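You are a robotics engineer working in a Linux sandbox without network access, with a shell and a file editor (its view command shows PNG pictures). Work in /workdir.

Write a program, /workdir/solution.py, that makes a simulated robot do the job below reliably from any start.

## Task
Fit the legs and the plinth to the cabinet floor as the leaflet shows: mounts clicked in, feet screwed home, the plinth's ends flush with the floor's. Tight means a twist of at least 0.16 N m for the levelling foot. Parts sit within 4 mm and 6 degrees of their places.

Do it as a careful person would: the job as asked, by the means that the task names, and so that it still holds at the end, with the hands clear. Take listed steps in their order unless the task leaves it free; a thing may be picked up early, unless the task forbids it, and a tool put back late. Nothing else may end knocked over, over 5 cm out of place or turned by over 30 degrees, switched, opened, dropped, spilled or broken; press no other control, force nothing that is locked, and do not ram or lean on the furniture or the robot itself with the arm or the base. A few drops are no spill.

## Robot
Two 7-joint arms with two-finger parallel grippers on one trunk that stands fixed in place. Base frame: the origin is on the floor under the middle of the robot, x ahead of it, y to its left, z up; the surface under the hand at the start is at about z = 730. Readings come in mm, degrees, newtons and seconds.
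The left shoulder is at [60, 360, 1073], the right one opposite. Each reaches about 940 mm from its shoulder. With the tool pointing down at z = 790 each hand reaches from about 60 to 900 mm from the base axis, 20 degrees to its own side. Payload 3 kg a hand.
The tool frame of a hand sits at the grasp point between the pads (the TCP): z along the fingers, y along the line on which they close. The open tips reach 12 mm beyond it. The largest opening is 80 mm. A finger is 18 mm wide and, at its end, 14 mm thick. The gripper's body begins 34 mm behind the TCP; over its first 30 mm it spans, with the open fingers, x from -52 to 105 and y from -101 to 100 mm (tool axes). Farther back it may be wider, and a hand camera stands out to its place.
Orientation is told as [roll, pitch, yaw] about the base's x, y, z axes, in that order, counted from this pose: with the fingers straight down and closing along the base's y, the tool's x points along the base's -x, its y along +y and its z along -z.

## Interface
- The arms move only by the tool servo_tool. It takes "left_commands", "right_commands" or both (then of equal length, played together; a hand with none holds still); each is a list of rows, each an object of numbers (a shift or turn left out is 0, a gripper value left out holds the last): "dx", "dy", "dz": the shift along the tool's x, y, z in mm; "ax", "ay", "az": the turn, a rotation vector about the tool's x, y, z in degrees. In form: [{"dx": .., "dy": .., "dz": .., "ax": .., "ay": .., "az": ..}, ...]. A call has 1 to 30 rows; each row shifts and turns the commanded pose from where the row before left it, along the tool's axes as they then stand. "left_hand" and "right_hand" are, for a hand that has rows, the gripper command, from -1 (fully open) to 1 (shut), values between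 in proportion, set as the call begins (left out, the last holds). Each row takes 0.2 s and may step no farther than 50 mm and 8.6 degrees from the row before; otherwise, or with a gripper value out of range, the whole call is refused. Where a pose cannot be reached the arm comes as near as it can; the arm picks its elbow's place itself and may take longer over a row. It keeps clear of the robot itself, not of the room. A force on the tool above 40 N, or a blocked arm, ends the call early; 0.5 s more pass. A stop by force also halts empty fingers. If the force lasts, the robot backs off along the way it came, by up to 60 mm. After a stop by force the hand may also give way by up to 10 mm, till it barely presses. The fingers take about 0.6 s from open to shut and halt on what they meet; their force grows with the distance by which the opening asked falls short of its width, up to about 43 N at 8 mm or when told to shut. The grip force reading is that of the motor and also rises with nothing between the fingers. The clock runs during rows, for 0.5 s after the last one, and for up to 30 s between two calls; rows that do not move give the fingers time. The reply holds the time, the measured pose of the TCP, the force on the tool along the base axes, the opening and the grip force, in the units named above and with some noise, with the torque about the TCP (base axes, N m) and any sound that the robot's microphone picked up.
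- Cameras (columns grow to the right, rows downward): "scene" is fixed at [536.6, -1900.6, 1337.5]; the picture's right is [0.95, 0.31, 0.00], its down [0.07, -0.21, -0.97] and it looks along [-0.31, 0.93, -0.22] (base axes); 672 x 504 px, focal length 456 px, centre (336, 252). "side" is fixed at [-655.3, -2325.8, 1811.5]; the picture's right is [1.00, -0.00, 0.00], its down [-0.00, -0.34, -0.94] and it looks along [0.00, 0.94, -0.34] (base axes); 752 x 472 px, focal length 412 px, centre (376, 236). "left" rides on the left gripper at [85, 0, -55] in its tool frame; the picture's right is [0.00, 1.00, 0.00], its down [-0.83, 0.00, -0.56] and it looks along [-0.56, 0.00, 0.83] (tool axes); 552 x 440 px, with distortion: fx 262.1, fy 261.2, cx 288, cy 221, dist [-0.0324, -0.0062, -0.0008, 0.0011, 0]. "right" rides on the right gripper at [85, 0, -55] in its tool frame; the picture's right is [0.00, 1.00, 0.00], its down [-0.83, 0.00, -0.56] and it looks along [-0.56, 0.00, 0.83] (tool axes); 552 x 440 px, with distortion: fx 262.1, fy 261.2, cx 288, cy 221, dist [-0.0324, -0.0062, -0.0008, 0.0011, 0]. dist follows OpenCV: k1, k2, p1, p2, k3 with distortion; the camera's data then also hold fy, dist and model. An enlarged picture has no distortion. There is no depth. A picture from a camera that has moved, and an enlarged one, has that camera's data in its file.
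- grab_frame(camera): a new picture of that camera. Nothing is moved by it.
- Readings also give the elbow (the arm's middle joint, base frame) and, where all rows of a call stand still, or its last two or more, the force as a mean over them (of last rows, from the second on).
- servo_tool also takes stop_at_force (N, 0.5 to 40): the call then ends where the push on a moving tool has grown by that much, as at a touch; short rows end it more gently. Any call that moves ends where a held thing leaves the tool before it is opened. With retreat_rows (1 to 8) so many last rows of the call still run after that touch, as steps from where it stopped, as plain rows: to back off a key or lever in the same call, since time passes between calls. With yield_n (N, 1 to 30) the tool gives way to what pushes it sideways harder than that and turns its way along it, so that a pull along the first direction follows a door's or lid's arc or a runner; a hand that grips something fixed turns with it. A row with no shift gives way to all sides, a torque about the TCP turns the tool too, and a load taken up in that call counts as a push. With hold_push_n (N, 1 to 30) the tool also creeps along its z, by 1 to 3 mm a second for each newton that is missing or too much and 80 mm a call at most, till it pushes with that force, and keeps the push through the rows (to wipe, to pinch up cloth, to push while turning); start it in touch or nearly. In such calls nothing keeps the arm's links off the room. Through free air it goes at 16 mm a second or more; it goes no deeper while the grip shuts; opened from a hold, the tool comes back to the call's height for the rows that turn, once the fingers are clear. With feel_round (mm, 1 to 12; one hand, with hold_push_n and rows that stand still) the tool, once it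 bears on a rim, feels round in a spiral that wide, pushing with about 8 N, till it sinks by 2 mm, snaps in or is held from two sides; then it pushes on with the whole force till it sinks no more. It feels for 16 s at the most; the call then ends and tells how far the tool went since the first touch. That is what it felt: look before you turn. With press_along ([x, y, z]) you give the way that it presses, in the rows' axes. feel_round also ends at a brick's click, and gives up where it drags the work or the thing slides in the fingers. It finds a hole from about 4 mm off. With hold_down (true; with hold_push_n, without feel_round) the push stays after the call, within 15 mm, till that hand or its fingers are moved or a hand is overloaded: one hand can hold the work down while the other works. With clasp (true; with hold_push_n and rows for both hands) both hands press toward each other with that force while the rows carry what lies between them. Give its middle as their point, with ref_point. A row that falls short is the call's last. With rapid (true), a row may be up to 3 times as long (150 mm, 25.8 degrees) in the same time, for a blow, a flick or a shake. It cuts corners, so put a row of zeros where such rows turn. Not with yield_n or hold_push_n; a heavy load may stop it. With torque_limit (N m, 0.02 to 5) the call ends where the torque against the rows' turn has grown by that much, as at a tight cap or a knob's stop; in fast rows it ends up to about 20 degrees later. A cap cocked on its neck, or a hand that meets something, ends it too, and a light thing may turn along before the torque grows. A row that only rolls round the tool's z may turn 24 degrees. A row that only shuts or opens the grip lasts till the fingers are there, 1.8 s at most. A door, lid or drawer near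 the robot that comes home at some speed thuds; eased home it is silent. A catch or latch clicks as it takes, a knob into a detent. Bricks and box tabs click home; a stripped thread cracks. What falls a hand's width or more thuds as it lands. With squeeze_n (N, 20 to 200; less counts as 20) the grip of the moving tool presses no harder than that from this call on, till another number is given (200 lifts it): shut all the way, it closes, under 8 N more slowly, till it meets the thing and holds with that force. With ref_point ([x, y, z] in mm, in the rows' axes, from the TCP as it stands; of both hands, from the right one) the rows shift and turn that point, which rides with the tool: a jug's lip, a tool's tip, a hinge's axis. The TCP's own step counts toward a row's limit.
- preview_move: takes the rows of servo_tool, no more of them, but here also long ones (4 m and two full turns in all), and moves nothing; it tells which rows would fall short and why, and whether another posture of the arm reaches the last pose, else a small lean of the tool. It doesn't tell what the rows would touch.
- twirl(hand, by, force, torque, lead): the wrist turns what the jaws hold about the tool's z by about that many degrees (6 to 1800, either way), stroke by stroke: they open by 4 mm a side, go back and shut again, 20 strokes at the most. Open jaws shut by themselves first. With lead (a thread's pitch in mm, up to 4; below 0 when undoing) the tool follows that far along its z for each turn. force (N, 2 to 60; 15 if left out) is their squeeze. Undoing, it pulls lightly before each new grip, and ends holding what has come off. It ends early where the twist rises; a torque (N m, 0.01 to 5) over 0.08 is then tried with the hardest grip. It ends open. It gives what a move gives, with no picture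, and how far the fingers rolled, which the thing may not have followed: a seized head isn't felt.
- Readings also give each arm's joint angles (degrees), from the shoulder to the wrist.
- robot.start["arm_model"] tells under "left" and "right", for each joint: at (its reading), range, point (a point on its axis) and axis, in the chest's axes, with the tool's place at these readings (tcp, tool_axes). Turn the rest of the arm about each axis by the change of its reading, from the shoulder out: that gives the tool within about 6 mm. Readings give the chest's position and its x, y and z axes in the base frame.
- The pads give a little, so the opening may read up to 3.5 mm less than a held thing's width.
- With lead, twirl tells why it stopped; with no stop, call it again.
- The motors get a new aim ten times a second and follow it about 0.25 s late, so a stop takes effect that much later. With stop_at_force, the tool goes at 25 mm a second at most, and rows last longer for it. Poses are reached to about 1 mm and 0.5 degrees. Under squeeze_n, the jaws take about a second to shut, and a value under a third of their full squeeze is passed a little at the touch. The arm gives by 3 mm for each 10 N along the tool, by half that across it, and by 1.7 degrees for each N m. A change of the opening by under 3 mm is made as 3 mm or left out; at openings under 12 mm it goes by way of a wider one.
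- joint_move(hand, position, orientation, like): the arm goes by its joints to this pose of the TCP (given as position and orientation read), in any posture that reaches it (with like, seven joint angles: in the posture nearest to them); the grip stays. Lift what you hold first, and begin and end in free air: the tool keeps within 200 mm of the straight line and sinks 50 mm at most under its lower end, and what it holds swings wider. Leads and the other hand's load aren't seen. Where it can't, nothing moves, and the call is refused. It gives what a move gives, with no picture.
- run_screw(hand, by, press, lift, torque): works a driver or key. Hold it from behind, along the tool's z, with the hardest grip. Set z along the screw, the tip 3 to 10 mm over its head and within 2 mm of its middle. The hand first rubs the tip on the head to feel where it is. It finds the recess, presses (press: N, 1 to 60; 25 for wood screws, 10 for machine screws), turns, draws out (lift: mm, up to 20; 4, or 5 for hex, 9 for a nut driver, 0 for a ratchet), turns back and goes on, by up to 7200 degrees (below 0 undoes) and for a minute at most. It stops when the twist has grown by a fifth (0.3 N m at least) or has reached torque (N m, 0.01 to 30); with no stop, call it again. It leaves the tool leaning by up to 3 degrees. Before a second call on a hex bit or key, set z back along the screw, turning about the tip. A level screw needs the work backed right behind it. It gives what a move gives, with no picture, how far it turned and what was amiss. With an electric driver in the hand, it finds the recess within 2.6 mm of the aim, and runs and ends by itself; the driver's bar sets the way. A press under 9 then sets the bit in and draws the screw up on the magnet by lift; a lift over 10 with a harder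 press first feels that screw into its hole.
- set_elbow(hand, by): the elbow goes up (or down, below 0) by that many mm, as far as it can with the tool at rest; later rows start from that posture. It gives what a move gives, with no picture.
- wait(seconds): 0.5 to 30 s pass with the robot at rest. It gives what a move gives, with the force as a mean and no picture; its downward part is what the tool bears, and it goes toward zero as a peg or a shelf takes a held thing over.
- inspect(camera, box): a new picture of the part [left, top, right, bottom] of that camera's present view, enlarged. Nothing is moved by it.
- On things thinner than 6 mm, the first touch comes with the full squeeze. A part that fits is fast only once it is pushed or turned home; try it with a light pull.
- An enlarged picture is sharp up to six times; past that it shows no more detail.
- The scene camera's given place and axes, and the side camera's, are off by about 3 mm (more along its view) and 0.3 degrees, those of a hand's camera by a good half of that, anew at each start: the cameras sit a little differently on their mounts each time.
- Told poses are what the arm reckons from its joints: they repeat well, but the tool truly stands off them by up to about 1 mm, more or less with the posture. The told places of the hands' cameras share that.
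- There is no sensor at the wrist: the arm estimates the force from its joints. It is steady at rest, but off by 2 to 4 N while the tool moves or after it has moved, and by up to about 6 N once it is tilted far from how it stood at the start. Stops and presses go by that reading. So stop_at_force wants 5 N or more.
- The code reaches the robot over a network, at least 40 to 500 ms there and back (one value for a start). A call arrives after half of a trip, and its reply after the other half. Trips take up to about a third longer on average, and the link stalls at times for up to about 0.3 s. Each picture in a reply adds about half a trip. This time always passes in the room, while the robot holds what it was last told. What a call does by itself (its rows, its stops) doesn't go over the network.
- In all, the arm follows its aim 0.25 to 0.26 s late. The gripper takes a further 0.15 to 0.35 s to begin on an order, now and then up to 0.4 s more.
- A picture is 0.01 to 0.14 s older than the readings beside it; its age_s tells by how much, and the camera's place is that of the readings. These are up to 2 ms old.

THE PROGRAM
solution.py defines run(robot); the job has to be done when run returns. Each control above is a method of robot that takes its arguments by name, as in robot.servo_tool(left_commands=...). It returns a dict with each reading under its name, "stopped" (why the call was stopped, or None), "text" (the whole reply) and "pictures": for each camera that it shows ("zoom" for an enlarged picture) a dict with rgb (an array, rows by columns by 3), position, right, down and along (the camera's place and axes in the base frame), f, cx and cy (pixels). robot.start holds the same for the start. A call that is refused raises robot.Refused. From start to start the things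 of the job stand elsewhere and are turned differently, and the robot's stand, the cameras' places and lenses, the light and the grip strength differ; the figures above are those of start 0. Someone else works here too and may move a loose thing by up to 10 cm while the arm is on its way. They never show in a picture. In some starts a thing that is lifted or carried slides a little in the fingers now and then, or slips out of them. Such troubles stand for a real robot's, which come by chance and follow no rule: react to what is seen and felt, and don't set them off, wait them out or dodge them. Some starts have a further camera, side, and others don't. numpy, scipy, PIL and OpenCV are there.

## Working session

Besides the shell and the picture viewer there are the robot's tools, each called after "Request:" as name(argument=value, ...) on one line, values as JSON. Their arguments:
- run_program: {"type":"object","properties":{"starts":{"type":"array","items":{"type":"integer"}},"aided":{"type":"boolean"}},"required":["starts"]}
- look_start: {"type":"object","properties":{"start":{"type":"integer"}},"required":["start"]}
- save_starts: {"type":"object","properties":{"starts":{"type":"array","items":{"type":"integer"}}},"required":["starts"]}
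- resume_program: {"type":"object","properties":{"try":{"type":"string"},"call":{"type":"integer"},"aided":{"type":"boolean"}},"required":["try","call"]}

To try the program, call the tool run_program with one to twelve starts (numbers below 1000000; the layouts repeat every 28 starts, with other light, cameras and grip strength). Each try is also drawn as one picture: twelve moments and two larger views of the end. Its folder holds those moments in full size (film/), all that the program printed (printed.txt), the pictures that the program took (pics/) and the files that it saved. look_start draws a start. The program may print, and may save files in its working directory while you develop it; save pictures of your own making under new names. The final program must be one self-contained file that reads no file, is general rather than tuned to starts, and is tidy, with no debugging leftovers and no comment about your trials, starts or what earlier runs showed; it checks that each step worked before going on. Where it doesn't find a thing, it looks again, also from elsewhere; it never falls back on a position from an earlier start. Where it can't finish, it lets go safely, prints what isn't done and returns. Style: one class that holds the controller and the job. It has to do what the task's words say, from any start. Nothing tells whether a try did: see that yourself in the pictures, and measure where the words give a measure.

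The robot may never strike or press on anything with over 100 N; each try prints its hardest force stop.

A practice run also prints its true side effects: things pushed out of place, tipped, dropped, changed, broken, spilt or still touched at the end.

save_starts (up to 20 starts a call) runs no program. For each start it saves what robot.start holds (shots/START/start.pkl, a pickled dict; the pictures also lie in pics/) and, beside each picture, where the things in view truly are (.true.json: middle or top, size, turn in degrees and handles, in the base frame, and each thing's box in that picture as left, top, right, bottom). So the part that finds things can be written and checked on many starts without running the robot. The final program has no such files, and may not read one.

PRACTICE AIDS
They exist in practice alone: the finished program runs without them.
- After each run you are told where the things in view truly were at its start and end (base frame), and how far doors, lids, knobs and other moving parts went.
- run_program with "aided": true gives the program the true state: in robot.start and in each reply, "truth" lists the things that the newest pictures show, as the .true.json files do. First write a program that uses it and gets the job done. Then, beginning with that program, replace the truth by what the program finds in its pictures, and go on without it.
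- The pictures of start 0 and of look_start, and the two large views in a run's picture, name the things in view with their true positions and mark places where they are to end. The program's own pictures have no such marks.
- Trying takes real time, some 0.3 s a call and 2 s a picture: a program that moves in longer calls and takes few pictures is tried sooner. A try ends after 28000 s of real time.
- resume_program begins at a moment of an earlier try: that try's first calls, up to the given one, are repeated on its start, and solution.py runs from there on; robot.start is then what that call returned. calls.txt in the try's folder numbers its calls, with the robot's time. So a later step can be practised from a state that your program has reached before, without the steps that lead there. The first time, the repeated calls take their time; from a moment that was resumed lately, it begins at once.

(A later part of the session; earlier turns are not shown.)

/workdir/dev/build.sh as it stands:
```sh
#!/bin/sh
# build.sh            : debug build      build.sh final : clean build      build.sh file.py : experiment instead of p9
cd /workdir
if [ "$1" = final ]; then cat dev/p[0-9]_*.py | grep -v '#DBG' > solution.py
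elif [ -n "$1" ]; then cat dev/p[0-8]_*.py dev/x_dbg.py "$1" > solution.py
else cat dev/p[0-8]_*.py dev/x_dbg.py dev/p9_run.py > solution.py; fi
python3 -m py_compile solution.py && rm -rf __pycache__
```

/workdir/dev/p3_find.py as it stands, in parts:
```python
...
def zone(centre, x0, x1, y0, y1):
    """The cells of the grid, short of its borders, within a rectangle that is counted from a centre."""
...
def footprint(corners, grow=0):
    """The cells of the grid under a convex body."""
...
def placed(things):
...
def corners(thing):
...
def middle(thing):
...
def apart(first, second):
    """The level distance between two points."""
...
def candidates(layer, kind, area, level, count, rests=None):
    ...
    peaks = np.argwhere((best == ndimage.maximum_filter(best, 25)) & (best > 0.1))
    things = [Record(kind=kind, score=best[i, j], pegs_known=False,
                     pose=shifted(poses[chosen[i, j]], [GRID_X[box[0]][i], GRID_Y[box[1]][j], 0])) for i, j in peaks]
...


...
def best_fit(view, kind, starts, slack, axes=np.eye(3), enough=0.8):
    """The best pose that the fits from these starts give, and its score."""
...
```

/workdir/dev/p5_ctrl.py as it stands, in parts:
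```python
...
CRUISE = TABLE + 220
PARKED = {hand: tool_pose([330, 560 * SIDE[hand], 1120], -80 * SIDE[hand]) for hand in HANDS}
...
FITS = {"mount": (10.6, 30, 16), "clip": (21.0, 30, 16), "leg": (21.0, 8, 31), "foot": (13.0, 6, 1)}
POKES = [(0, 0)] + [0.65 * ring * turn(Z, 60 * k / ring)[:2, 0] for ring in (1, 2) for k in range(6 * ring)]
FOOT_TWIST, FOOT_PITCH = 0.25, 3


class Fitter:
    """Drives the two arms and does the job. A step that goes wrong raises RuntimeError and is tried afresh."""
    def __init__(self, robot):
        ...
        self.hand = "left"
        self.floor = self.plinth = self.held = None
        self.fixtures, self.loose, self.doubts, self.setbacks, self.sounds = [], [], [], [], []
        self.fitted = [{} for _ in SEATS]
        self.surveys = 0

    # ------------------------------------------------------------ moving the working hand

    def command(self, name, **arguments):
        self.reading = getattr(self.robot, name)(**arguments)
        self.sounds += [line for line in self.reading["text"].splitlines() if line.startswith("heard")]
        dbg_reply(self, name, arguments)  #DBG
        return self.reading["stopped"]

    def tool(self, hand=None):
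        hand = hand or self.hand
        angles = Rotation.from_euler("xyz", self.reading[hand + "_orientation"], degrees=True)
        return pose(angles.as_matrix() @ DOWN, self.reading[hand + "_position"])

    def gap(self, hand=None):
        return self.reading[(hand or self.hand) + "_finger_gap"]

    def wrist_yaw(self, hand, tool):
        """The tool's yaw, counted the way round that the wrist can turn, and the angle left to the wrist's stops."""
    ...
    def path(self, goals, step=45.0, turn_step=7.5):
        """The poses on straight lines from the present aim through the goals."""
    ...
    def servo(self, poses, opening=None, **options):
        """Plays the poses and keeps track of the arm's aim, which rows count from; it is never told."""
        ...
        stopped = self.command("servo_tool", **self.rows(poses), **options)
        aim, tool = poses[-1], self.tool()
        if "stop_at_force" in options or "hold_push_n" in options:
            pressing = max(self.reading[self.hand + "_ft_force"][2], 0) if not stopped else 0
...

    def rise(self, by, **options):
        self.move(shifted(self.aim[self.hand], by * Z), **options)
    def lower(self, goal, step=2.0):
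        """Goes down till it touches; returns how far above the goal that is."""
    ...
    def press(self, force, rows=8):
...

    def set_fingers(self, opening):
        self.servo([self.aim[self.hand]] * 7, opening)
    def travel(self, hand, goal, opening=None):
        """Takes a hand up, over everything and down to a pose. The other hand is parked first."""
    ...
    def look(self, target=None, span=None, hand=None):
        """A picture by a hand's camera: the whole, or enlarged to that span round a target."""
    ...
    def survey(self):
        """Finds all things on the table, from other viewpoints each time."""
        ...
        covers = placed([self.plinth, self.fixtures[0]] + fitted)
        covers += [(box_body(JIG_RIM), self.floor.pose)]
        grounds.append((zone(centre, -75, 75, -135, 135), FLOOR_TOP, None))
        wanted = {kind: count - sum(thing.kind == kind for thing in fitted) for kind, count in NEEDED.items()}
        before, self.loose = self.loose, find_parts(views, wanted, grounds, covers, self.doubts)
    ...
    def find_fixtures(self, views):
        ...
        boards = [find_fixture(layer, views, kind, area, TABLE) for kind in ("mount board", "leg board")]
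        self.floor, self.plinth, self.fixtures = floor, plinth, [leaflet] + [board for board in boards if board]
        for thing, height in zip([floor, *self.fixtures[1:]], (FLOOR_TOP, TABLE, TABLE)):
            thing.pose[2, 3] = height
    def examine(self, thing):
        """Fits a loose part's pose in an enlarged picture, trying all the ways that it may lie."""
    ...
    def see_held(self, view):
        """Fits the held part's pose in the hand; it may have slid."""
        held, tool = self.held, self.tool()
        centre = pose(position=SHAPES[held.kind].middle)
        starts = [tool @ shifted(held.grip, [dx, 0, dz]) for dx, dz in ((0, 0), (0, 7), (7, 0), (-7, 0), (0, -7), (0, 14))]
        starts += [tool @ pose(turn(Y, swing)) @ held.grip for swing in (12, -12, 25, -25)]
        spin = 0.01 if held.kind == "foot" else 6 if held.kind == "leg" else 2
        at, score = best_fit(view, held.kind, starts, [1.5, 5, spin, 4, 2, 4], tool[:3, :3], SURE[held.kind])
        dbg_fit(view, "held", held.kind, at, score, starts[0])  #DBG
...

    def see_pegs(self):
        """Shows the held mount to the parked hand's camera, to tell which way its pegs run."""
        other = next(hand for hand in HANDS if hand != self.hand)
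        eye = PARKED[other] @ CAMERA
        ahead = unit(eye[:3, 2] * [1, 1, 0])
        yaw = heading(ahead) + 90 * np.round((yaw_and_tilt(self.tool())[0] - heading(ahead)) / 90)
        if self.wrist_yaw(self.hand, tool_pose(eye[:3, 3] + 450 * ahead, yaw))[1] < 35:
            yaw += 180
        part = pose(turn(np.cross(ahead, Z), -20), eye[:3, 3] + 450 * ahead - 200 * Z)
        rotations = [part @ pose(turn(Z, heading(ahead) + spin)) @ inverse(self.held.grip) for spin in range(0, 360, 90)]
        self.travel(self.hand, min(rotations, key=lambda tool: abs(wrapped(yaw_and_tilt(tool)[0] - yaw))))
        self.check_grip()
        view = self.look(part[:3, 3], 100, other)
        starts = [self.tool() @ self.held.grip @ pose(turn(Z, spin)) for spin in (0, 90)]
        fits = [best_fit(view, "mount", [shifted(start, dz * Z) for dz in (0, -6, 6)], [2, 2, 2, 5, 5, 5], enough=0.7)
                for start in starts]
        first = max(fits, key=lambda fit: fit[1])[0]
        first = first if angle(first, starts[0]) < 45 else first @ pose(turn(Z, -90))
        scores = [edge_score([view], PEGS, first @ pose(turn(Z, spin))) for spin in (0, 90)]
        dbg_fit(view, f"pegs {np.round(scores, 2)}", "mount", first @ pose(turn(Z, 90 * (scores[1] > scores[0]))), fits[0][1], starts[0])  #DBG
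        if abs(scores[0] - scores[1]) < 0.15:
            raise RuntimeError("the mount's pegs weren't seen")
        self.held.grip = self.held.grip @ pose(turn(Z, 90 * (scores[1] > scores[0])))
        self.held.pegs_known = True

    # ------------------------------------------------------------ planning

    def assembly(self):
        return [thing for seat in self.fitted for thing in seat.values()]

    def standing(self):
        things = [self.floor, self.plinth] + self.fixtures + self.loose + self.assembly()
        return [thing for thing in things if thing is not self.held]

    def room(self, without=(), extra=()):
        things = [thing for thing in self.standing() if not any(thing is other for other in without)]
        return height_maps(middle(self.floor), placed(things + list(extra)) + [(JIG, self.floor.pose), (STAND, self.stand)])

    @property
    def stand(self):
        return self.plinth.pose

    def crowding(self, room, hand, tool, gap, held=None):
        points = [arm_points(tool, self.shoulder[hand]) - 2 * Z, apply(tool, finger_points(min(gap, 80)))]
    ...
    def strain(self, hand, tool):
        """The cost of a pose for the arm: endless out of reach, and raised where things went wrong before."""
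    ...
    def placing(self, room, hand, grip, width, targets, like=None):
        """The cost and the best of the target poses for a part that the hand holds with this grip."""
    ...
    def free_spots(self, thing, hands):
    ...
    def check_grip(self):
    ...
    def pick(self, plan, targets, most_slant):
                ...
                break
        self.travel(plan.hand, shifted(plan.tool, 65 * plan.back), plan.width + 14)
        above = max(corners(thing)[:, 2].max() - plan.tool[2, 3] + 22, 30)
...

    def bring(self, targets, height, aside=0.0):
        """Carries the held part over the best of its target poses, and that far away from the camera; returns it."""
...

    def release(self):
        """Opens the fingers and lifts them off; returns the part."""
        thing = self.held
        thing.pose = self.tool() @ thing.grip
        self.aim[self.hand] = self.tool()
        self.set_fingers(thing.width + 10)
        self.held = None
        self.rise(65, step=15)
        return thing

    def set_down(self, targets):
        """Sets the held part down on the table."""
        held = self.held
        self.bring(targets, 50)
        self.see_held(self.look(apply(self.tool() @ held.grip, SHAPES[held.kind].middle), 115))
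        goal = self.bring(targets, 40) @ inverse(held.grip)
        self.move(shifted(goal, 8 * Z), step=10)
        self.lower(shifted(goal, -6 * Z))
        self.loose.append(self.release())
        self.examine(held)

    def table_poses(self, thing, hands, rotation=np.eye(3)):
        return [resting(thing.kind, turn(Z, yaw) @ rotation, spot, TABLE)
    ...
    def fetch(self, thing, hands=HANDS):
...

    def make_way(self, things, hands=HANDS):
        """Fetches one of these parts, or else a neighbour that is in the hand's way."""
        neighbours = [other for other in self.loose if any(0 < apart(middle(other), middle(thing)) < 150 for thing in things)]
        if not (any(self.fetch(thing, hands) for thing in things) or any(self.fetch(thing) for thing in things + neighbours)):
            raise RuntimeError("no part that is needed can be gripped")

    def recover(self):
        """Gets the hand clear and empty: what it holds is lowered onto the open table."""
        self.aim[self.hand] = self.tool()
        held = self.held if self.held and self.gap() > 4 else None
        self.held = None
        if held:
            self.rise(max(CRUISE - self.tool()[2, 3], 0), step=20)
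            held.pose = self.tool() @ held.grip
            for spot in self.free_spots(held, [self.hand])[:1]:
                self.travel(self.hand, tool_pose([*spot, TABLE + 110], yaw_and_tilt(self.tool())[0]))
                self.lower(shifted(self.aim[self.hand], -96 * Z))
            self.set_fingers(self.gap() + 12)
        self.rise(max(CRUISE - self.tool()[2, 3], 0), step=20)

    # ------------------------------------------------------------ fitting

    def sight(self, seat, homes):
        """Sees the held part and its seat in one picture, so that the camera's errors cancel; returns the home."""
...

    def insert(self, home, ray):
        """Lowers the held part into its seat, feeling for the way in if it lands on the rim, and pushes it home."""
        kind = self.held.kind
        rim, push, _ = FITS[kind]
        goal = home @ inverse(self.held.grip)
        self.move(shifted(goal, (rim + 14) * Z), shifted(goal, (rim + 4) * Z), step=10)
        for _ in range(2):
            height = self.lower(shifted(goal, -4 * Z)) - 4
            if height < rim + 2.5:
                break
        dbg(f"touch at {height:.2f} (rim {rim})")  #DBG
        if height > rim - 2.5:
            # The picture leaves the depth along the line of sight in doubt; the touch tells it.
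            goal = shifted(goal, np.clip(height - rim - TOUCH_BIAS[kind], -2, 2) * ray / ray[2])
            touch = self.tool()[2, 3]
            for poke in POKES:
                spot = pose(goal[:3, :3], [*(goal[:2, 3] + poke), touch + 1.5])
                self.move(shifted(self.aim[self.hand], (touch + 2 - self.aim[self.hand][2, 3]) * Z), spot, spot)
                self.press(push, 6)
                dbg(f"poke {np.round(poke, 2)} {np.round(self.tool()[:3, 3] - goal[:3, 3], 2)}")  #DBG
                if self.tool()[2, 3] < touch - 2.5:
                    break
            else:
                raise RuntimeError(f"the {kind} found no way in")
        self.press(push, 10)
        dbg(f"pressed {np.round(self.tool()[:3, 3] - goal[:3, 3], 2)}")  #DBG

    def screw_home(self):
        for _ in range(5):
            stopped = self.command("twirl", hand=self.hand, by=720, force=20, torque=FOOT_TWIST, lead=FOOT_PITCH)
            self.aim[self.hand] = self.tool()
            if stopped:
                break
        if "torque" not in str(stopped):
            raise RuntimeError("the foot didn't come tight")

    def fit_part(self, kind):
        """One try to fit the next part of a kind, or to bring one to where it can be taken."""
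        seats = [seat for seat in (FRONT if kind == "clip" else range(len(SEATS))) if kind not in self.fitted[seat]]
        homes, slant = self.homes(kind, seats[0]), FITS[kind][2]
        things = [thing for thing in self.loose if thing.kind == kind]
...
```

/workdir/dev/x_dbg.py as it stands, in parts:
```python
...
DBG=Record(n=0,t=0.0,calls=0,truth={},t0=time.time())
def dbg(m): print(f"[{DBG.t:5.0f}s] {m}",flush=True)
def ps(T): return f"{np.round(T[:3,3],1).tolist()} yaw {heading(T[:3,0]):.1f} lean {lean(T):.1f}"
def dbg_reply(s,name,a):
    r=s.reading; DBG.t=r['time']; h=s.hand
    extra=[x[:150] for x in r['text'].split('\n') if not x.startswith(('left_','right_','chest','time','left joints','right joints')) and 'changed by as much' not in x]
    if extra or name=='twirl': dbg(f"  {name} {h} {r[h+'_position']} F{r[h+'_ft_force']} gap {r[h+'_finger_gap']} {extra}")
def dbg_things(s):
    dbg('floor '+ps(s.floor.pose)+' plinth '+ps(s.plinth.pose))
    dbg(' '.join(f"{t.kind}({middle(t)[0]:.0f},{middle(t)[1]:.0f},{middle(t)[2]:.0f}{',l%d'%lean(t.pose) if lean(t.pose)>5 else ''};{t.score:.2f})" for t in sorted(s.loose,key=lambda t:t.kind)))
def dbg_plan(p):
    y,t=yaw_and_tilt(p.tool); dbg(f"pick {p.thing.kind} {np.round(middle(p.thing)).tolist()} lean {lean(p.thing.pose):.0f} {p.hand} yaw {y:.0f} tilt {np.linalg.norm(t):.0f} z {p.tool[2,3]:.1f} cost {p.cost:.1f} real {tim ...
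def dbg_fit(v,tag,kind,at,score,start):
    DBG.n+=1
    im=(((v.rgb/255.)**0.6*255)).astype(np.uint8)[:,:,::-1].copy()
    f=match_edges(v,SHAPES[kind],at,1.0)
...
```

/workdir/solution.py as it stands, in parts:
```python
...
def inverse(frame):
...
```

```bash
cd /workdir && cp dev/p5_ctrl.py dev/old_p5_v1.txt && python3 - <<'E'
f='dev/p5_ctrl.py'
s=open(f).read()
def rep(a,b):
    global s
    assert s.count(a)==1,(s.count(a),a); s=s.replace(a,b)
def between(a,b,new):
    global s
    i=s.index(a); j=s.index(b,i) if b else len(s); s=s[:i]+new+s[j:]

rep('FOOT_TWIST, FOOT_PITCH = 0.25, 3\n','FOOT_TWIST, FOOT_PITCH = 0.25, 3\nSTIFFNESS = 2.4  # N for each mm that the arm\'s aim lies under a tool that bears on something\n')
rep('''        self.floor = self.plinth = self.held = None
''','''        self.floor = self.plinth = self.stand = self.held = None
''')
rep('''        self.surveys = 0
''','''        self.surveys, self.upset = 0, True
''')
between('    def command(self','    def tool(self','''    def command(self, name, **arguments):
        """Calls a control, listens and returns why it was stopped. After a pop, any mount may have come loose."""
        self.reading = getattr(self.robot, name)(**arguments)
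        sounds = str(self.reading.get("heard", ""))
        self.sounds += sounds
        for stack in self.fitted:
            if "pop" in sounds and "mount" in stack:
                stack["mount"].fast = False
        dbg_reply(self, name, arguments)  #DBG
        return self.reading["stopped"]

''')
rep('self.fixtures, self.loose, self.doubts, self.setbacks, self.sounds = [], [], [], [], []','self.fixtures, self.loose, self.doubts, self.setbacks, self.sounds = [], [], [], [], ""')
rep('''    def wrist_yaw(self''','''    def force(self):
        return np.array(self.reading[self.hand + "_ft_force"])

    def wrist_yaw(self''')
between('        aim, tool = poses[-1], self.tool()\n','    def rise(self','''        tool = self.tool()
        aim = min(poses, key=lambda each: distance(each, tool)) if stopped else poses[-1]
        miss, twist = (tool - aim)[:3, 3], turn_between(aim, tool)
        if "stop_at_force" in options or "hold_push_n" in options:
            sunk = max(self.force()[2], 0) / STIFFNESS if self.force()[2] > 5 else 0
            self.aim[self.hand] = shifted(aim, miss * (np.abs(miss) > [3, 3, 0]) - sunk * Z)
        else:
            shift = miss * np.where(np.abs(miss) > 1.2, 1, 0.3)
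            rotation = turn(twist, 1 if np.linalg.norm(twist) > 1.2 else 0.3) @ aim[:3, :3]
            self.aim[self.hand] = pose(rotation, aim[:3, 3] + shift)
        return stopped

    def move(self, *goals, step=45.0, opening=None):
        """Goes through the poses in straight lines, and once more to the last if it has missed that."""
        for route in (goals, goals[-1:]):
            poses = self.path(route, step)
            for first in range(0, len(poses) - 1, 30):
                stopped = self.servo(poses[first:first + 31], opening)
                if stopped or np.linalg.norm(self.force()) > 20:
                    self.setbacks.append(goals[-1])
                    raise RuntimeError(f"the hand met something: {stopped}")
            if distance(self.tool(), goals[-1]) < 2.5 and angle(self.tool(), goals[-1]) < 2:
                return
        if distance(self.tool(), goals[-1]) > 8 or angle(self.tool(), goals[-1]) > 5:
            self.setbacks.append(goals[-1])
            raise RuntimeError("the arm fell short")

''')
rep('''    def set_fingers(self''','''    def ease(self):
        """Takes the load off a tool that presses down."""
        aim = self.aim[self.hand]
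        self.servo(self.path([shifted(aim, (self.tool()[2, 3] - aim[2, 3]) * Z)], 5))

    def set_fingers(self''')
rep('''        covers += [(box_body(JIG_RIM), self.floor.pose)]
        grounds.append((zone(centre, -75, 75, -135, 135), FLOOR_TOP, None))
''','''        bare = zone(centre, -75, 75, -135, 135)
        for thing in fitted:
            bare &= ~footprint(corners(thing), 8)
        grounds.append((bare, FLOOR_TOP, None))
''')
rep('''        self.floor, self.plinth, self.fixtures = floor, plinth, [leaflet] + [board for board in boards if board]
''','''        self.floor, self.plinth, self.stand = floor, plinth, plinth.pose
        self.fixtures = [leaflet] + [board for board in boards if board]
''')
rep('''    @property
    def stand(self):
        return self.plinth.pose

''','')
rep('''        centre = pose(position=SHAPES[held.kind].middle)
        starts = [tool @ shifted(held.grip, [dx, 0, dz]) for dx, dz in ((0, 0), (0, 7), (7, 0), (-7, 0), (0, -7), (0, 14))]
''','''        slides = (0, 0), (0, 3), (0, -3), (0, 7), (4, 0), (-4, 0), (8, 0), (-8, 0), (0, -7), (0, 13)
        starts = [tool @ shifted(held.grip, [dx, 0, dz]) for dx, dz in slides]
''')
rep('tool[:3, :3], SURE[held.kind])','tool[:3, :3], 0.88)')
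between('    def see_pegs(self):','    # ------------------------------------------------------------ planning','''    def see_pegs(self):
        """Shows the held mount, side on, to the parked hand's camera, to tell which way its pegs run."""
        held, other = self.held, next(hand for hand in HANDS if hand != self.hand)
        eye = PARKED[other] @ CAMERA
        ahead = unit(eye[:3, 2] * [1, 1, 0])
        for away in (450, 400, 500):
            spot = eye[:3, 3] + away * ahead - 200 * Z
            tools = [pose(turn(np.cross(ahead, Z), -20) @ turn(Z, heading(ahead) + spin), spot) @ inverse(held.grip)
                     for spin in range(0, 360, 90)]
            self.travel(self.hand, min(tools, key=lambda tool: self.strain(self.hand, tool) + 0.01 * angle(tool, self.tool())))
            self.check_grip()
            view, expected = self.look(spot, 100, other), self.tool() @ held.grip
            starts = [shifted(expected @ pose(turn(Z, spin)), dz * Z) for dz in (0, -6, 6) for spin in (0, 90)]
            at, score = best_fit(view, "mount", starts, [3, 3, 3, 5, 5, 5], enough=0.75)
            at = at if angle(at, expected) < 45 else at @ pose(turn(Z, -90))
            along, across = (edge_score([view], PEGS, at @ pose(turn(Z, spin))) for spin in (0, 90))
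            dbg_fit(view, f"pegs {along:.2f} {across:.2f}", "mount", at @ pose(turn(Z, 90 * (across > along))), score, expected)  #DBG
            if abs(along - across) > 0.25 and max(along, across) > 0.45:
                held.grip, held.pegs_known = held.grip @ pose(turn(Z, 90 * (across > along))), True
                return
        raise RuntimeError("the mount's pegs weren't seen")

    def from_above(self, hand, centre, along):
        """Enlarged pictures, from straight above its middle, of both ends of something as long as the plinth."""
        self.travel(hand, viewpoint(centre, 210, 90, 0, facing_back=True), 80)
        return [self.look(centre + end * along, 110) for end in (-125, 125)]

    def see_long(self, views, thing, slides, slack):
        """Fits the floor's or the plinth's pose in the pictures of its ends."""
        body = SHAPES[thing.kind]
        for view in views:
            view.blockers += placed(self.assembly())
        fits = [fit_pose(views, body, thing.pose @ pose(position=slide), slack, (6, 4, 3, 2, 1.2, 0.8)) for slide in slides]
        score, at = max(((edge_score(views, body, at), at) for at in fits), key=lambda fit: fit[0])
        for view in views: dbg_fit(view, "long", thing.kind, at, score, thing.pose)  #DBG
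        if score < SEEN[thing.kind]:
            raise RuntimeError(f"the {thing.kind} isn't where it was")
        return at

''')
between('        self.travel(plan.hand, shifted(plan.tool, 65 * plan.back), plan.width + 14)','    def bring(self','''        self.take(plan)
        return True

    def grip(self, plan):
        """Comes down round a thing and shuts the fingers on it."""
        thing = plan.thing
        self.travel(plan.hand, shifted(plan.tool, 65 * plan.back), plan.width + 14)
        above = max(corners(thing)[:, 2].max() - plan.tool[2, 3] + 22, 30)
        self.move(shifted(plan.tool, above * plan.back), step=10)
        if not any(self.lower(plan.tool, step=5) < 1.5 for _ in range(2)):
            self.setbacks.append(plan.tool)
            raise RuntimeError(f"the fingers met something on the way to a {thing.kind}")
        self.set_fingers(0)
        self.held, thing.grip, thing.width, thing.hand = thing, inverse(plan.tool) @ thing.pose, plan.width, plan.hand
        self.check_grip()

    def take(self, plan):
        """Grips a loose thing and lifts it."""
        self.loose = [other for other in self.loose if other is not plan.thing]
        self.grip(plan)
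        self.rise(40, step=10)
        self.check_grip()

''')
between('    def release(self):','    def table_poses','''    def release(self):
        """Opens the fingers and lifts them off."""
        self.ease()
        self.set_fingers(self.held.width + 10)
        self.held = None
        self.rise(65, step=15)

    def set_down(self, targets):
        """Sets the held part down on the table."""
        held = self.held
        self.bring(targets, 50)
        self.see_held(self.look(apply(self.tool() @ held.grip, SHAPES[held.kind].middle), 115))
        goal = self.bring(targets, 40) @ inverse(held.grip)
        self.move(shifted(goal, 8 * Z), step=10)
        self.lower(shifted(goal, -6 * Z))
        held.pose, held.moves = self.tool() @ held.grip, held.moves + 1
        self.loose.append(held)
        self.release()
        self.examine(held)

''')
between('    def make_way(self','    # ------------------------------------------------------------ fitting','''    def make_way(self, things, hands=HANDS):
        """Fetches one of these parts, or else a neighbour that is in the hand's way."""
        neighbours = [other for other in self.loose if any(0 < apart(middle(other), middle(thing)) < 150 for thing in things)]
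        options = [(thing, hands) for thing in things] + [(thing, HANDS) for thing in things + neighbours]
        if not any(self.fetch(*option) for option in sorted(options, key=lambda option: option[0].moves // 2)):
            raise RuntimeError("no part that is needed can be gripped")

    def recover(self):
        """Gets the hand clear and empty. A part that is in its seat stays there; any other is lowered onto the table."""
        held, self.held = self.held if self.gap() > 4 else None, None
        self.aim[self.hand] = shifted(self.tool(), -max(self.force()[2], 0) / STIFFNESS * Z)
        self.ease()
        if held and not any(held is thing for thing in self.assembly()):
            self.rise(max(CRUISE - self.tool()[2, 3], 0), step=20)
            held.pose = self.tool() @ held.grip
            for spot in self.free_spots(held, [self.hand])[:1]:
                self.travel(self.hand, tool_pose([*spot, TABLE + 110], yaw_and_tilt(self.tool())[0]))
                self.lower(shifted(self.aim[self.hand], -96 * Z))
        if held:
            self.set_fingers(self.gap() + 12)
        self.rise(max(CRUISE - self.tool()[2, 3], 0), step=20)

''')
between('    def insert(self',None,'''    def insert(self, home, ray):
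        """Lowers the held part into its seat, feeling for the way in if it lands on the rim. False if there is none."""
        kind = self.held.kind
        rim, push, _ = FITS[kind]
        goal = home @ inverse(self.held.grip)
        self.move(shifted(goal, (rim + 14) * Z), step=10)
        for _ in range(2):
            height = self.lower(shifted(goal, -4 * Z)) - 4
            if height < rim + 3:
                break
        dbg(f"touch at {height:.2f} (rim {rim})")  #DBG
        self.check_grip()
        if not rim - 2.5 < height < rim + 4:
            return height < rim
        # The picture leaves the depth along the line of sight in doubt; the touch tells it.
        goal = shifted(goal, np.clip(height - rim - TOUCH_BIAS[kind], -2, 2) * ray / ray[2])
        touch = self.tool()[2, 3]
        for poke in POKES:
            self.rise(touch + 3 - self.aim[self.hand][2, 3])
            self.move(*[pose(goal[:3, :3], [*(goal[:2, 3] + poke), touch + 1.5])] * 2)
            self.press(push, 6)
            dbg(f"poke {np.round(poke, 2)} {np.round(self.tool()[:3, 3] - goal[:3, 3], 2)}")  #DBG
            if self.tool()[2, 3] < touch - 2.5:
                return True
        self.ease()
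        return False

    def screw_home(self):
        """Screws the held foot in; True if it has come tight."""
        for _ in range(5):
            stopped = self.command("twirl", hand=self.hand, by=720, force=20, torque=FOOT_TWIST, lead=FOOT_PITCH)
            self.aim[self.hand] = self.tool()
            if stopped:
                return "torque" in stopped
        return False

    def drive(self, stack):
        """Pushes or screws the held part home, and with it the mount under it, and lets go."""
        held, mount = self.held, stack["mount"]
        self.press(FITS[held.kind][1] if mount.fast else FITS["mount"][1], 10)
        if not mount.fast and "snap" not in self.sounds:
            self.servo(self.path([shifted(self.aim[self.hand], -3 * Z)] * 4, 1))
            self.aim[self.hand] = shifted(self.tool(), -self.force()[2] / STIFFNESS * Z)
        dbg(f"pressed {np.round((self.tool() @ held.grip - held.pose)[:3, 3], 2)} {self.sounds}")  #DBG
        mount.fast = mount.fast or "snap" in self.sounds or held is not mount or held.tries > 0
        if not held.fast and held.kind == "foot":
            self.ease()
            held.fast = self.screw_home()
            dbg(f"screwed {np.round((self.tool() @ held.grip - held.pose)[:3, 3], 2)}")  #DBG
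        held.tries += 1
        self.release()

    def secure(self, stack):
        """Looks whether the newest part on a seat sits right. One that is high or not fast is driven home again."""
        thing = list(stack.values())[-1]
        kind, tool = thing.kind, thing.pose @ inverse(thing.grip)
        if kind == "foot" and thing.hand == self.hand and apart(tool[:3, 3], self.tool()[:3, 3]) < 10:
            tool = tool_pose(tool[:3, 3], yaw_and_tilt(self.tool())[0])
        for height in (65, 95):
            self.travel(thing.hand, shifted(tool, height * Z), 80 if height > 65 else thing.width + 10)
            view = self.look(middle(thing), 115)
            view.blockers += placed(other for other in [self.floor] + self.assembly() if other is not thing)
            starts = [shifted(thing.pose, dz * Z) for dz in (0, 4, 8, 13, 19)]
            at, score = best_fit(view, kind, starts, [1, 1, 2, 0.6, 0.6, 6], enough=SURE[kind])
            dbg_fit(view, "fitted", kind, at, score, thing.pose)  #DBG
            if score > SEEN[kind] and apart(at[:3, 3], thing.pose[:3, 3]) < 3:
                break
        else:
            del stack[kind]
            raise RuntimeError(f"a {kind} isn't in its seat")
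        high = at[2, 3] - thing.pose[2, 3]
        thing.seen = high < 2.5
        if not (thing.seen and all(part.fast for part in stack.values())):
            thing.fast, thing.seen, self.sounds = thing.fast and (thing.seen or kind in ("clip", "leg")), False, ""
            home, thing.pose = thing.pose, shifted(thing.pose, max(high, 0) * Z)
            try:
                self.grip(Record(thing=thing, hand=thing.hand, tool=shifted(tool, max(high, 0) * Z), back=Z, width=thing.width))
            finally:
                thing.pose = home
            self.drive(stack)

    def fit_part(self, kind):
        """One try to fit the next part of a kind, or to bring one to where it can be taken."""
        seats = [seat for seat in (FRONT if kind == "clip" else range(len(SEATS))) if kind not in self.fitted[seat]]
        homes, slant = self.homes(kind, seats[0]), FITS[kind][2]
        things = [thing for thing in self.loose if thing.kind == kind]
        if not things:
            raise RuntimeError(f"no {kind} was seen")
        in_the_way = [thing for thing in self.loose if apart(middle(thing), homes[0][:3, 3]) < 65 and thing.kind != kind]
        if in_the_way:
            return self.make_way(in_the_way)

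        def targets(thing):
            return homes + [home @ pose(turn(Z, 90)) for home in homes if kind == "mount" and not thing.pegs_known]

        plans = [plan for plan in (self.plan(thing, targets(thing), slant) for thing in things) if plan]
        if not plans:
            hands = [hand for hand in HANDS if apart(self.shoulder[hand], homes[0][:3, 3]) < 785]
            return self.make_way(things, hands or HANDS)
        plan = min(plans, key=lambda plan: plan.cost)
        thing = plan.thing
        if not self.pick(plan, targets(thing), slant):
            return
        if kind == "mount" and not thing.pegs_known:
            self.see_pegs()
        room = self.room()
        costs = {seat: self.placing(room, self.hand, thing.grip, thing.width, self.homes(kind, seat))[0] for seat in seats}
        seat = min(seats, key=lambda seat: max(costs[seat], 6))
        if costs[seat] == np.inf:
            return self.set_down(self.table_poses(thing, [self.hand]))
        for _ in range(3):
            home, ray = self.sight(seat, self.homes(kind, seat))
            self.sounds = ""
            if self.insert(home, ray):
                thing.pose, thing.fast, thing.seen, thing.tries = home, kind in ("clip", "leg"), False, 0
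                self.fitted[seat][kind] = thing
                return self.drive(self.fitted[seat])
            self.rise(25, step=10)
        raise RuntimeError(f"the {kind} found no way in")

    def bring_near(self):
        """Fetches one leg or foot that the hands couldn't take once the legs stand in the way. False if there is none."""
        later = [Record(kind=kind, pose=self.homes(kind, seat)[0]) for kind in ("leg", "foot") for seat in range(len(SEATS))]
        room = self.room(self.loose, later)
        plans = [(thing, self.plan(thing, [], FITS[thing.kind][2], room=room)) for thing in self.loose if thing.moves < 2]
        awkward = [thing for thing, plan in plans if not plan or plan.cost > 3]
        dbg(f"awkward {[(t.kind, np.round(middle(t)).tolist(), p and round(p.cost, 1)) for t, p in plans if not p or p.cost > 2]}")  #DBG
        awkward.sort(key=lambda thing: (thing.kind != "leg", middle(thing)[0]))
        return any(self.fetch(thing) for thing in awkward)

''')
open(f,'w').write(s)
f='dev/p3_find.py'
s=open(f).read()
rep('score=best[i, j], pegs_known=False,','score=best[i, j], pegs_known=False, moves=0,')
open(f,'w').write(s)
E
cat > dev/p6_plinth.py <<'E'
    # ------------------------------------------------------------ the plinth

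    def fit_plinth(self):
        self.plinth.seen = True

E
cat > dev/p7_work.py <<'E'
    # ------------------------------------------------------------ the whole job

    def count(self, kind):
        return sum(kind in stack for stack in self.fitted)

    def left_to_do(self):
        done = [thing.kind for thing in self.assembly() if thing.seen and thing.fast]
        left = [kind for kind, count in NEEDED.items() for _ in range(count - done.count(kind))]
        return left + ["plinth"] * (not getattr(self.plinth, "seen", False))

    def advance(self):
        """Does the next step of the job."""
        if self.upset:
            self.recover()
            self.survey()
            self.upset = False
        doubtful = [stack for stack in self.fitted if not all(thing.seen and thing.fast for thing in stack.values())]
        kind = self.left_to_do()[0]
        if doubtful:
            self.secure(doubtful[0])
        elif kind == "plinth":
            self.fit_plinth()
        elif kind != "leg" or self.count("leg") or not self.bring_near():
            self.fit_part(kind)

    def work(self):
        """Advances till the job is done or no longer gets on; after a setback the table is surveyed again."""
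        for hand in reversed(HANDS):
            self.hand = hand
            self.move(shifted(self.tool(), (PARKED[hand][2, 3] - self.tool()[2, 3]) * Z), PARKED[hand], opening=80)
        self.carry_on()

    def carry_on(self):
        least, idle = np.inf, 0
        while self.left_to_do() and idle < 22:
            idle = 0 if len(self.left_to_do()) < least else idle + 1
            least = min(least, len(self.left_to_do()))
            dbg_state(self)  #DBG
            try:
                self.advance()
            except (RuntimeError, self.robot.Refused) as trouble:
                print(f"Setback: {trouble}.")
                self.upset = True
        try:
            self.recover()
            self.travel(self.hand, PARKED[self.hand], 80)
        except (RuntimeError, self.robot.Refused) as trouble:
            print(f"The hand couldn't be parked: {trouble}.")
        print("Not done: " + ", ".join(self.left_to_do()) if self.left_to_do() else "Done.")
E
cat > dev/p9_run.py <<'E'


def run(robot):
    Fitter(robot).work()
E
python3 - <<'E'
f='/workdir/dev/x_dbg.py'
s=open(f).read()
a=s.index('def dbg_reply'); b=s.index('def dbg_things')
s=s[:a]+'''def dbg_reply(s,name,a):
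    r=s.reading; DBG.t=r['time']; h=s.hand
    line=f"  {name} {h} {r[h+'_position']} F{r[h+'_ft_force']} gap {r[h+'_finger_gap']} {r.get('heard') or ''} {r['stopped'] or ''}"
    with open('moves.txt','a') as o: o.write(f"{DBG.t:7.1f} {line} {r[h+'_orientation']} {[k for k in a if 'commands' not in k]}\\n")
    if r.get('heard') or name=='twirl' or (r['stopped'] and 'stop_at_force' not in a): dbg(line[:200])
def dbg_state(s):
    d={k:v for k,v in vars(s).items() if k not in('robot','reading')}
    pickle.dump(d,open(f"state_{s.reading['time']:06.1f}.pkl",'wb'))
def resumed(robot,path):
    f=Fitter.__new__(Fitter); vars(f).update(pickle.load(open(path,'rb'))); f.robot=robot; f.reading=robot.start; return f
'''+s[b:]
s=s.replace("def dbg(m): print(","def dbg(m): open('log.txt','a').write(f\"[{DBG.t:5.0f}s] {m}\\n\")\ndef dbg0(m): print(")
s+='''_print=print
def print(*a):
    dbg(' '.join(map(str,a))); _print(f"[{DBG.t:.0f}]",*a)
'''
open(f,'w').write(s)
E
sed -i 's#for f in sorted(glob.glob(.\/workdir\/dev\/p\[0-8\]_\*.py.)): exec(compile(open(f).read(),f,.exec.))#exec(compile("".join(open(f).read() for f in sorted(glob.glob("/workdir/dev/p[0-8]_*.py"))),"/workdir/solution.py","exec"))#' dev/all.py; head -4 dev/all.py; dev/build.sh && echo ok
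```

```text
import glob,json,pickle,time,sys
DEBUG=0
exec(compile("".join(open(f).read() for f in sorted(glob.glob("/workdir/dev/p[0-8]_*.py"))),"/workdir/solution.py","exec"))
sys.path.insert(0,'/workdir/dev')
ok
```

Request:
run_program(starts=[0,20,25,1], aided=true)

```text
start 0: the program ran to its end; ended at 1435 s after 853 calls; force stops 3, the hardest at 45 N; side effects: none; picture: runs/018_start0/film.png
truly, at the start (base frame, mm): cabinet leg middle [787.0, -51.0, 769.0], turned -41.0 degrees; cabinet leg middle [831.0, 137.0, 769.0], turned 18.0 degrees; cabinet leg middle [634.0, -33.0, 769.0], turned 106.0 degrees; cabinet leg middle [891.0, -49.0, 769.0], turned -10.0 degrees; plinth clip middle [471.0, 469.0, 747.0], turned -102.0 degrees; plinth clip middle [392.0, 269.0, 747.0], turned 45.0 degrees; plinth board middle [727.0, 181.0, 778.0], turned -90.0 degrees; leg mount middle [576.0, 581.0, 747.0], turned -27.0 degrees; levelling foot middle [876.0, -164.0, 744.0], turned 160.0 degrees; leg mount middle [403.0, 183.0, 747.0], turned 175.0 degrees; levelling foot middle [357.0, -242.0, 744.0], turned 48.0 degrees; leg mount middle [399.0, 384.0, 747.0], turned -74.0 degrees; levelling foot middle [528.0, -266.0, 744.0], turned -128.0 degrees; leg mount middle [688.0, 608.0, 747.0], turned 121.0 degrees; levelling foot middle [419.0, -105.0, 744.0], turned 150.0 degrees; leg board middle [611.0, -125.0, 740.0], turned -90.0 degrees
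truly, at the end (base frame, mm): cabinet leg middle [264.0, 57.0, 769.0], turned 121.0 degrees; cabinet leg middle [831.0, 137.0, 769.0], turned 18.0 degrees; cabinet leg middle [396.0, 146.0, 769.0], turned -90.0 degrees; cabinet leg middle [891.0, -49.0, 769.0], turned -10.0 degrees; plinth clip middle [548.0, 37.0, 792.0], turned -90.0 degrees; plinth clip middle [380.0, 42.0, 747.0], turned -90.0 degrees; plinth board middle [727.0, 181.0, 778.0], turned -90.0 degrees; leg mount middle [546.0, 262.0, 763.0], turned -90.0 degrees; levelling foot middle [876.0, -164.0, 744.0], turned 160.0 degrees; leg mount middle [546.0, 37.0, 762.0], turned 90.0 degrees; levelling foot middle [357.0, -242.0, 744.0], turned 48.0 degrees; leg mount middle [641.0, 262.0, 763.0], turned 90.0 degrees; levelling foot middle [528.0, -266.0, 744.0], turned -128.0 degrees; leg mount middle [641.0, 38.0, 763.0], turned 90.0 degrees; levelling foot middle [419.0, -105.0, 744.0], turned 150.0 degrees; electric cross screwdriver middle [591.0, 814.0, 889.0], turned 0.0 degrees
[362] Setback: a clip isn't in its seat.
[426] Setback: the seat for a clip wasn't seen.
[506] Setback: the seat for a clip wasn't seen.
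[584] Setback: the seat for a clip wasn't seen.
[663] Setback: the seat for a clip wasn't seen.
[739] Setback: the seat for a clip wasn't seen.
[816] Setback: the seat for a clip wasn't seen.
[894] Setback: the seat for a clip wasn't seen.
[972] Setback: the seat for a clip wasn't seen.
[1037] Setback: a clip isn't where it was.
[1102] Setback: the seat for a clip wasn't seen.
[1177] Setback: the hand met something: stopped in row 4 (right hand): the force on the tool passed its limit at 45 N (the readings are from after the stop); the commanded pose is now the measured one.
[1295] Setback: a mount isn't in its seat.
[1435] Not done: mount, clip, clip, leg, leg, leg, leg, foot, foot, foot, foot, plinth

start 20: the program ran to its end; ended at 990 s after 406 calls; force stops 0; side effects: none; picture: runs/018_start20/film.png
truly, at the start (base frame, mm): cabinet leg middle [904.0, -201.0, 769.0], turned -90.0 degrees; cabinet leg middle [842.0, -41.0, 769.0], turned 73.0 degrees; cabinet leg middle [779.0, -184.0, 769.0], turned -37.0 degrees; cabinet leg middle [423.0, -252.0, 769.0], turned -112.0 degrees; plinth clip middle [495.0, 289.0, 747.0], turned -149.0 degrees; plinth clip middle [519.0, 196.0, 747.0], turned 169.0 degrees; plinth board middle [718.0, -56.0, 778.0], turned -89.0 degrees; leg mount middle [615.0, 414.0, 747.0], turned 27.0 degrees; levelling foot middle [454.0, -178.0, 744.0], turned 106.0 degrees; leg mount middle [390.0, -81.0, 747.0], turned 23.0 degrees; levelling foot middle [597.0, -493.0, 744.0], turned 48.0 degrees; leg mount middle [433.0, 148.0, 747.0], turned -25.0 degrees; levelling foot middle [825.0, -332.0, 744.0], turned 83.0 degrees; leg mount middle [824.0, 32.0, 747.0], turned 88.0 degrees; levelling foot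 middle [501.0, -431.0, 746.0], turned -3.0 degrees; cabinet floor middle [586.0, -50.0, 747.0], turned -90.0 degrees
truly, at the end (base frame, mm): cabinet leg middle [546.0, 62.0, 798.0], turned -1.0 degrees; cabinet leg middle [546.0, -162.0, 798.0], turned 89.0 degrees; cabinet leg middle [641.0, -163.0, 798.0], turned 0.0 degrees; cabinet leg middle [642.0, 62.0, 798.0], turned -89.0 degrees; plinth clip middle [533.0, 62.0, 776.0], turned -90.0 degrees; plinth clip middle [533.0, -162.0, 776.0], turned -90.0 degrees; plinth board middle [718.0, -56.0, 778.0], turned -89.0 degrees; leg mount middle [641.0, 62.0, 763.0], turned 90.0 degrees; levelling foot middle [642.0, 62.0, 838.0], turned 126.0 degrees; leg mount middle [641.0, -162.0, 763.0], turned -90.0 degrees; levelling foot middle [641.0, -163.0, 838.0], turned 93.0 degrees; leg mount middle [546.0, -162.0, 763.0], turned -90.0 degrees; levelling foot middle [546.0, -162.0, 838.0], turned 100.0 degrees; leg mount middle [546.0, 62.0, 763.0], turned 90.0 degrees; levelling foot middle [546.0, 62.0, 838.0], turned 155.0 degrees; electric cross screwdriver middle [591.0, 614.0, 889.0], turned 0.0 degrees
truly, parts that move: way bar (green end pushed in: it drives in; red: o slides from -5 (shut) to 5 (open) mm: 5 at the start, 5 to 5 on the way, 5 at the end
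[990] Done.

start 25: the program ran to its end; ended at 1967 s after 975 calls; force stops 1, the hardest at 47 N; side effects: none; picture: runs/018_start25/film.png
truly, at the start (base frame, mm): cabinet leg middle [905.0, -324.0, 769.0], turned -49.0 degrees; cabinet leg middle [336.0, -301.0, 769.0], turned 24.0 degrees; cabinet leg middle [603.0, -571.0, 769.0], turned 165.0 degrees; cabinet leg middle [374.0, -166.0, 769.0], turned 176.0 degrees; plinth clip middle [594.0, 274.0, 747.0], turned 46.0 degrees; plinth clip middle [373.0, 118.0, 747.0], turned 108.0 degrees; plinth board middle [741.0, -159.0, 778.0], turned -87.0 degrees; leg mount middle [483.0, 63.0, 747.0], turned 176.0 degrees; levelling foot middle [612.0, -510.0, 746.0], turned 32.0 degrees; leg mount middle [721.0, 277.0, 747.0], turned 136.0 degrees; levelling foot middle [842.0, -397.0, 744.0], turned -112.0 degrees; leg mount middle [845.0, -125.0, 747.0], turned -166.0 degrees; levelling foot middle [399.0, -91.0, 744.0], turned 30.0 degrees; leg mount middle [704.0, 58.0, 754.0], turned 97.0 degrees; levelling foot middle [488.0, -591.0, 744.0], turned 31.0 degrees; mount board middle [661.0, 135.0, 739.0], turned -90.0 degrees
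truly, at the end (base frame, mm): cabinet leg middle [905.0, -324.0, 769.0], turned -49.0 degrees; cabinet leg middle [336.0, -301.0, 769.0], turned 24.0 degrees; cabinet leg middle [603.0, -571.0, 769.0], turned 165.0 degrees; cabinet leg middle [374.0, -166.0, 769.0], turned 176.0 degrees; plinth clip middle [283.0, -95.0, 747.0], turned -90.0 degrees; plinth clip middle [526.0, -261.0, 789.0], turned -91.0 degrees; plinth board middle [741.0, -159.0, 778.0], turned -87.0 degrees; leg mount middle [641.0, -263.0, 763.0], turned 90.0 degrees; levelling foot middle [612.0, -510.0, 746.0], turned 32.0 degrees; leg mount middle [641.0, -39.0, 763.0], turned -90.0 degrees; levelling foot middle [842.0, -397.0, 744.0], turned -112.0 degrees; leg mount middle [544.0, -262.0, 767.0], turned 90.0 degrees; levelling foot middle [399.0, -91.0, 744.0], turned 30.0 degrees; leg mount middle [546.0, -38.0, 763.0], turned 90.0 degrees; levelling foot middle [488.0, -591.0, 744.0], turned 31.0 degrees; electric cross screwdriver middle [591.0, 514.0, 889.0], turned 0.0 degrees
[148] Setback: no free way for the hand.
[249] Setback: no free way for the hand.
[350] Setback: no free way for the hand.
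[451] Setback: no free way for the hand.
[750] Setback: a clip isn't in its seat.
[832] Setback: the hand met something: None.
[985] Setback: the hand met something: None.
[1056] Setback: the hand met something: None.
[1132] Setback: the fingers met something on the way to a mount.
[1204] Setback: the fingers met something on the way to a mount.
[1279] Setback: the fingers met something on the way to a mount.
[1352] Setback: the fingers met something on the way to a mount.
[1425] Setback: the fingers met something on the way to a mount.
[1498] Setback: the fingers met something on the way to a mount.
[1574] Setback: the fingers met something on the way to a mount.
[1650] Setback: the fingers met something on the way to a mount.
[1725] Setback: the fingers met something on the way to a mount.
[1800] Setback: the fingers met something on the way to a mount.
[1870] Setback: a mount isn't in its seat.
[1967] Not done: mount, clip, clip, leg, leg, leg, leg, foot, foot, foot, foot, plinth

start 1: the program ran to its end; ended at 1378 s after 718 calls; force stops 0; side effects: none; picture: runs/018_start1/film.png
truly, at the start (base frame, mm): cabinet leg middle [775.0, -479.0, 769.0], turned 139.0 degrees; cabinet leg middle [438.0, -285.0, 769.0], turned 27.0 degrees; cabinet leg middle [542.0, -320.0, 769.0], turned 35.0 degrees; cabinet leg middle [921.0, -235.0, 769.0], turned -113.0 degrees; plinth clip middle [499.0, 206.0, 747.0], turned 68.0 degrees; plinth clip middle [486.0, 112.0, 747.0], turned 95.0 degrees; plinth board middle [817.0, -113.0, 778.0], turned -89.0 degrees; leg mount middle [739.0, 228.0, 754.0], turned -91.0 degrees; levelling foot middle [596.0, -505.0, 744.0], turned -37.0 degrees; leg mount middle [684.0, 98.0, 748.0], turned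 110.0 degrees; levelling foot middle [517.0, -111.0, 744.0], turned 35.0 degrees; leg mount middle [662.0, 358.0, 747.0], turned -150.0 degrees; levelling foot middle [496.0, -212.0, 744.0], turned 91.0 degrees; leg mount middle [821.0, 138.0, 754.0], turned -91.0 degrees; levelling foot middle [485.0, -428.0, 744.0], turned -102.0 degrees; mount board middle [780.0, 183.0, 739.0], turned -91.0 degrees
truly, at the end (base frame, mm): cabinet leg middle [775.0, -479.0, 769.0], turned 139.0 degrees; cabinet leg middle [438.0, -285.0, 769.0], turned 27.0 degrees; cabinet leg middle [542.0, -320.0, 769.0], turned 35.0 degrees; cabinet leg middle [921.0, -235.0, 769.0], turned -113.0 degrees; plinth clip middle [499.0, 206.0, 747.0], turned 68.0 degrees; plinth clip middle [486.0, 112.0, 747.0], turned 95.0 degrees; plinth board middle [817.0, -113.0, 778.0], turned -89.0 degrees; leg mount middle [646.0, -213.0, 763.0], turned -90.0 degrees; levelling foot middle [596.0, -505.0, 744.0], turned -37.0 degrees; leg mount middle [684.0, 98.0, 748.0], turned 110.0 degrees; levelling foot middle [517.0, -111.0, 744.0], turned 35.0 degrees; leg mount middle [741.0, 11.0, 763.0], turned -90.0 degrees; levelling foot middle [496.0, -212.0, 744.0], turned 91.0 degrees; leg mount middle [741.0, -213.0, 763.0], turned -90.0 degrees; levelling foot middle [485.0, -428.0, 744.0], turned -102.0 degrees; electric cross screwdriver middle [691.0, 564.0, 889.0], turned 0.0 degrees
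truly, parts that move: way bar (green end pushed in: it drives in; red: o slides from -5 (shut) to 5 (open) mm: 5 at the start, 5 to 5 on the way, 5 at the end
[278] Setback: no part that is needed can be gripped.
[325] Setback: no part that is needed can be gripped.
[380] Setback: no part that is needed can be gripped.
[435] Setback: no part that is needed can be gripped.
[491] Setback: no part that is needed can be gripped.
[546] Setback: no part that is needed can be gripped.
[601] Setback: no part that is needed can be gripped.
[655] Setback: no part that is needed can be gripped.
[710] Setback: no part that is needed can be gripped.
[765] Setback: no part that is needed can be gripped.
[819] Setback: no part that is needed can be gripped.
[873] Setback: no mount was seen.
[938] Setback: no part that is needed can be gripped.
[985] Setback: no part that is needed can be gripped.
[1041] Setback: no mount was seen.
[1108] Setback: no part that is needed can be gripped.
[1154] Setback: no part that is needed can be gripped.
[1207] Setback: no part that is needed can be gripped.
[1260] Setback: no part that is needed can be gripped.
[1311] Setback: no part that is needed can be gripped.
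[1364] Setback: no part that is needed can be gripped.
[1378] Not done: mount, clip, clip, leg, leg, leg, leg, foot, foot, foot, foot, plinth
```

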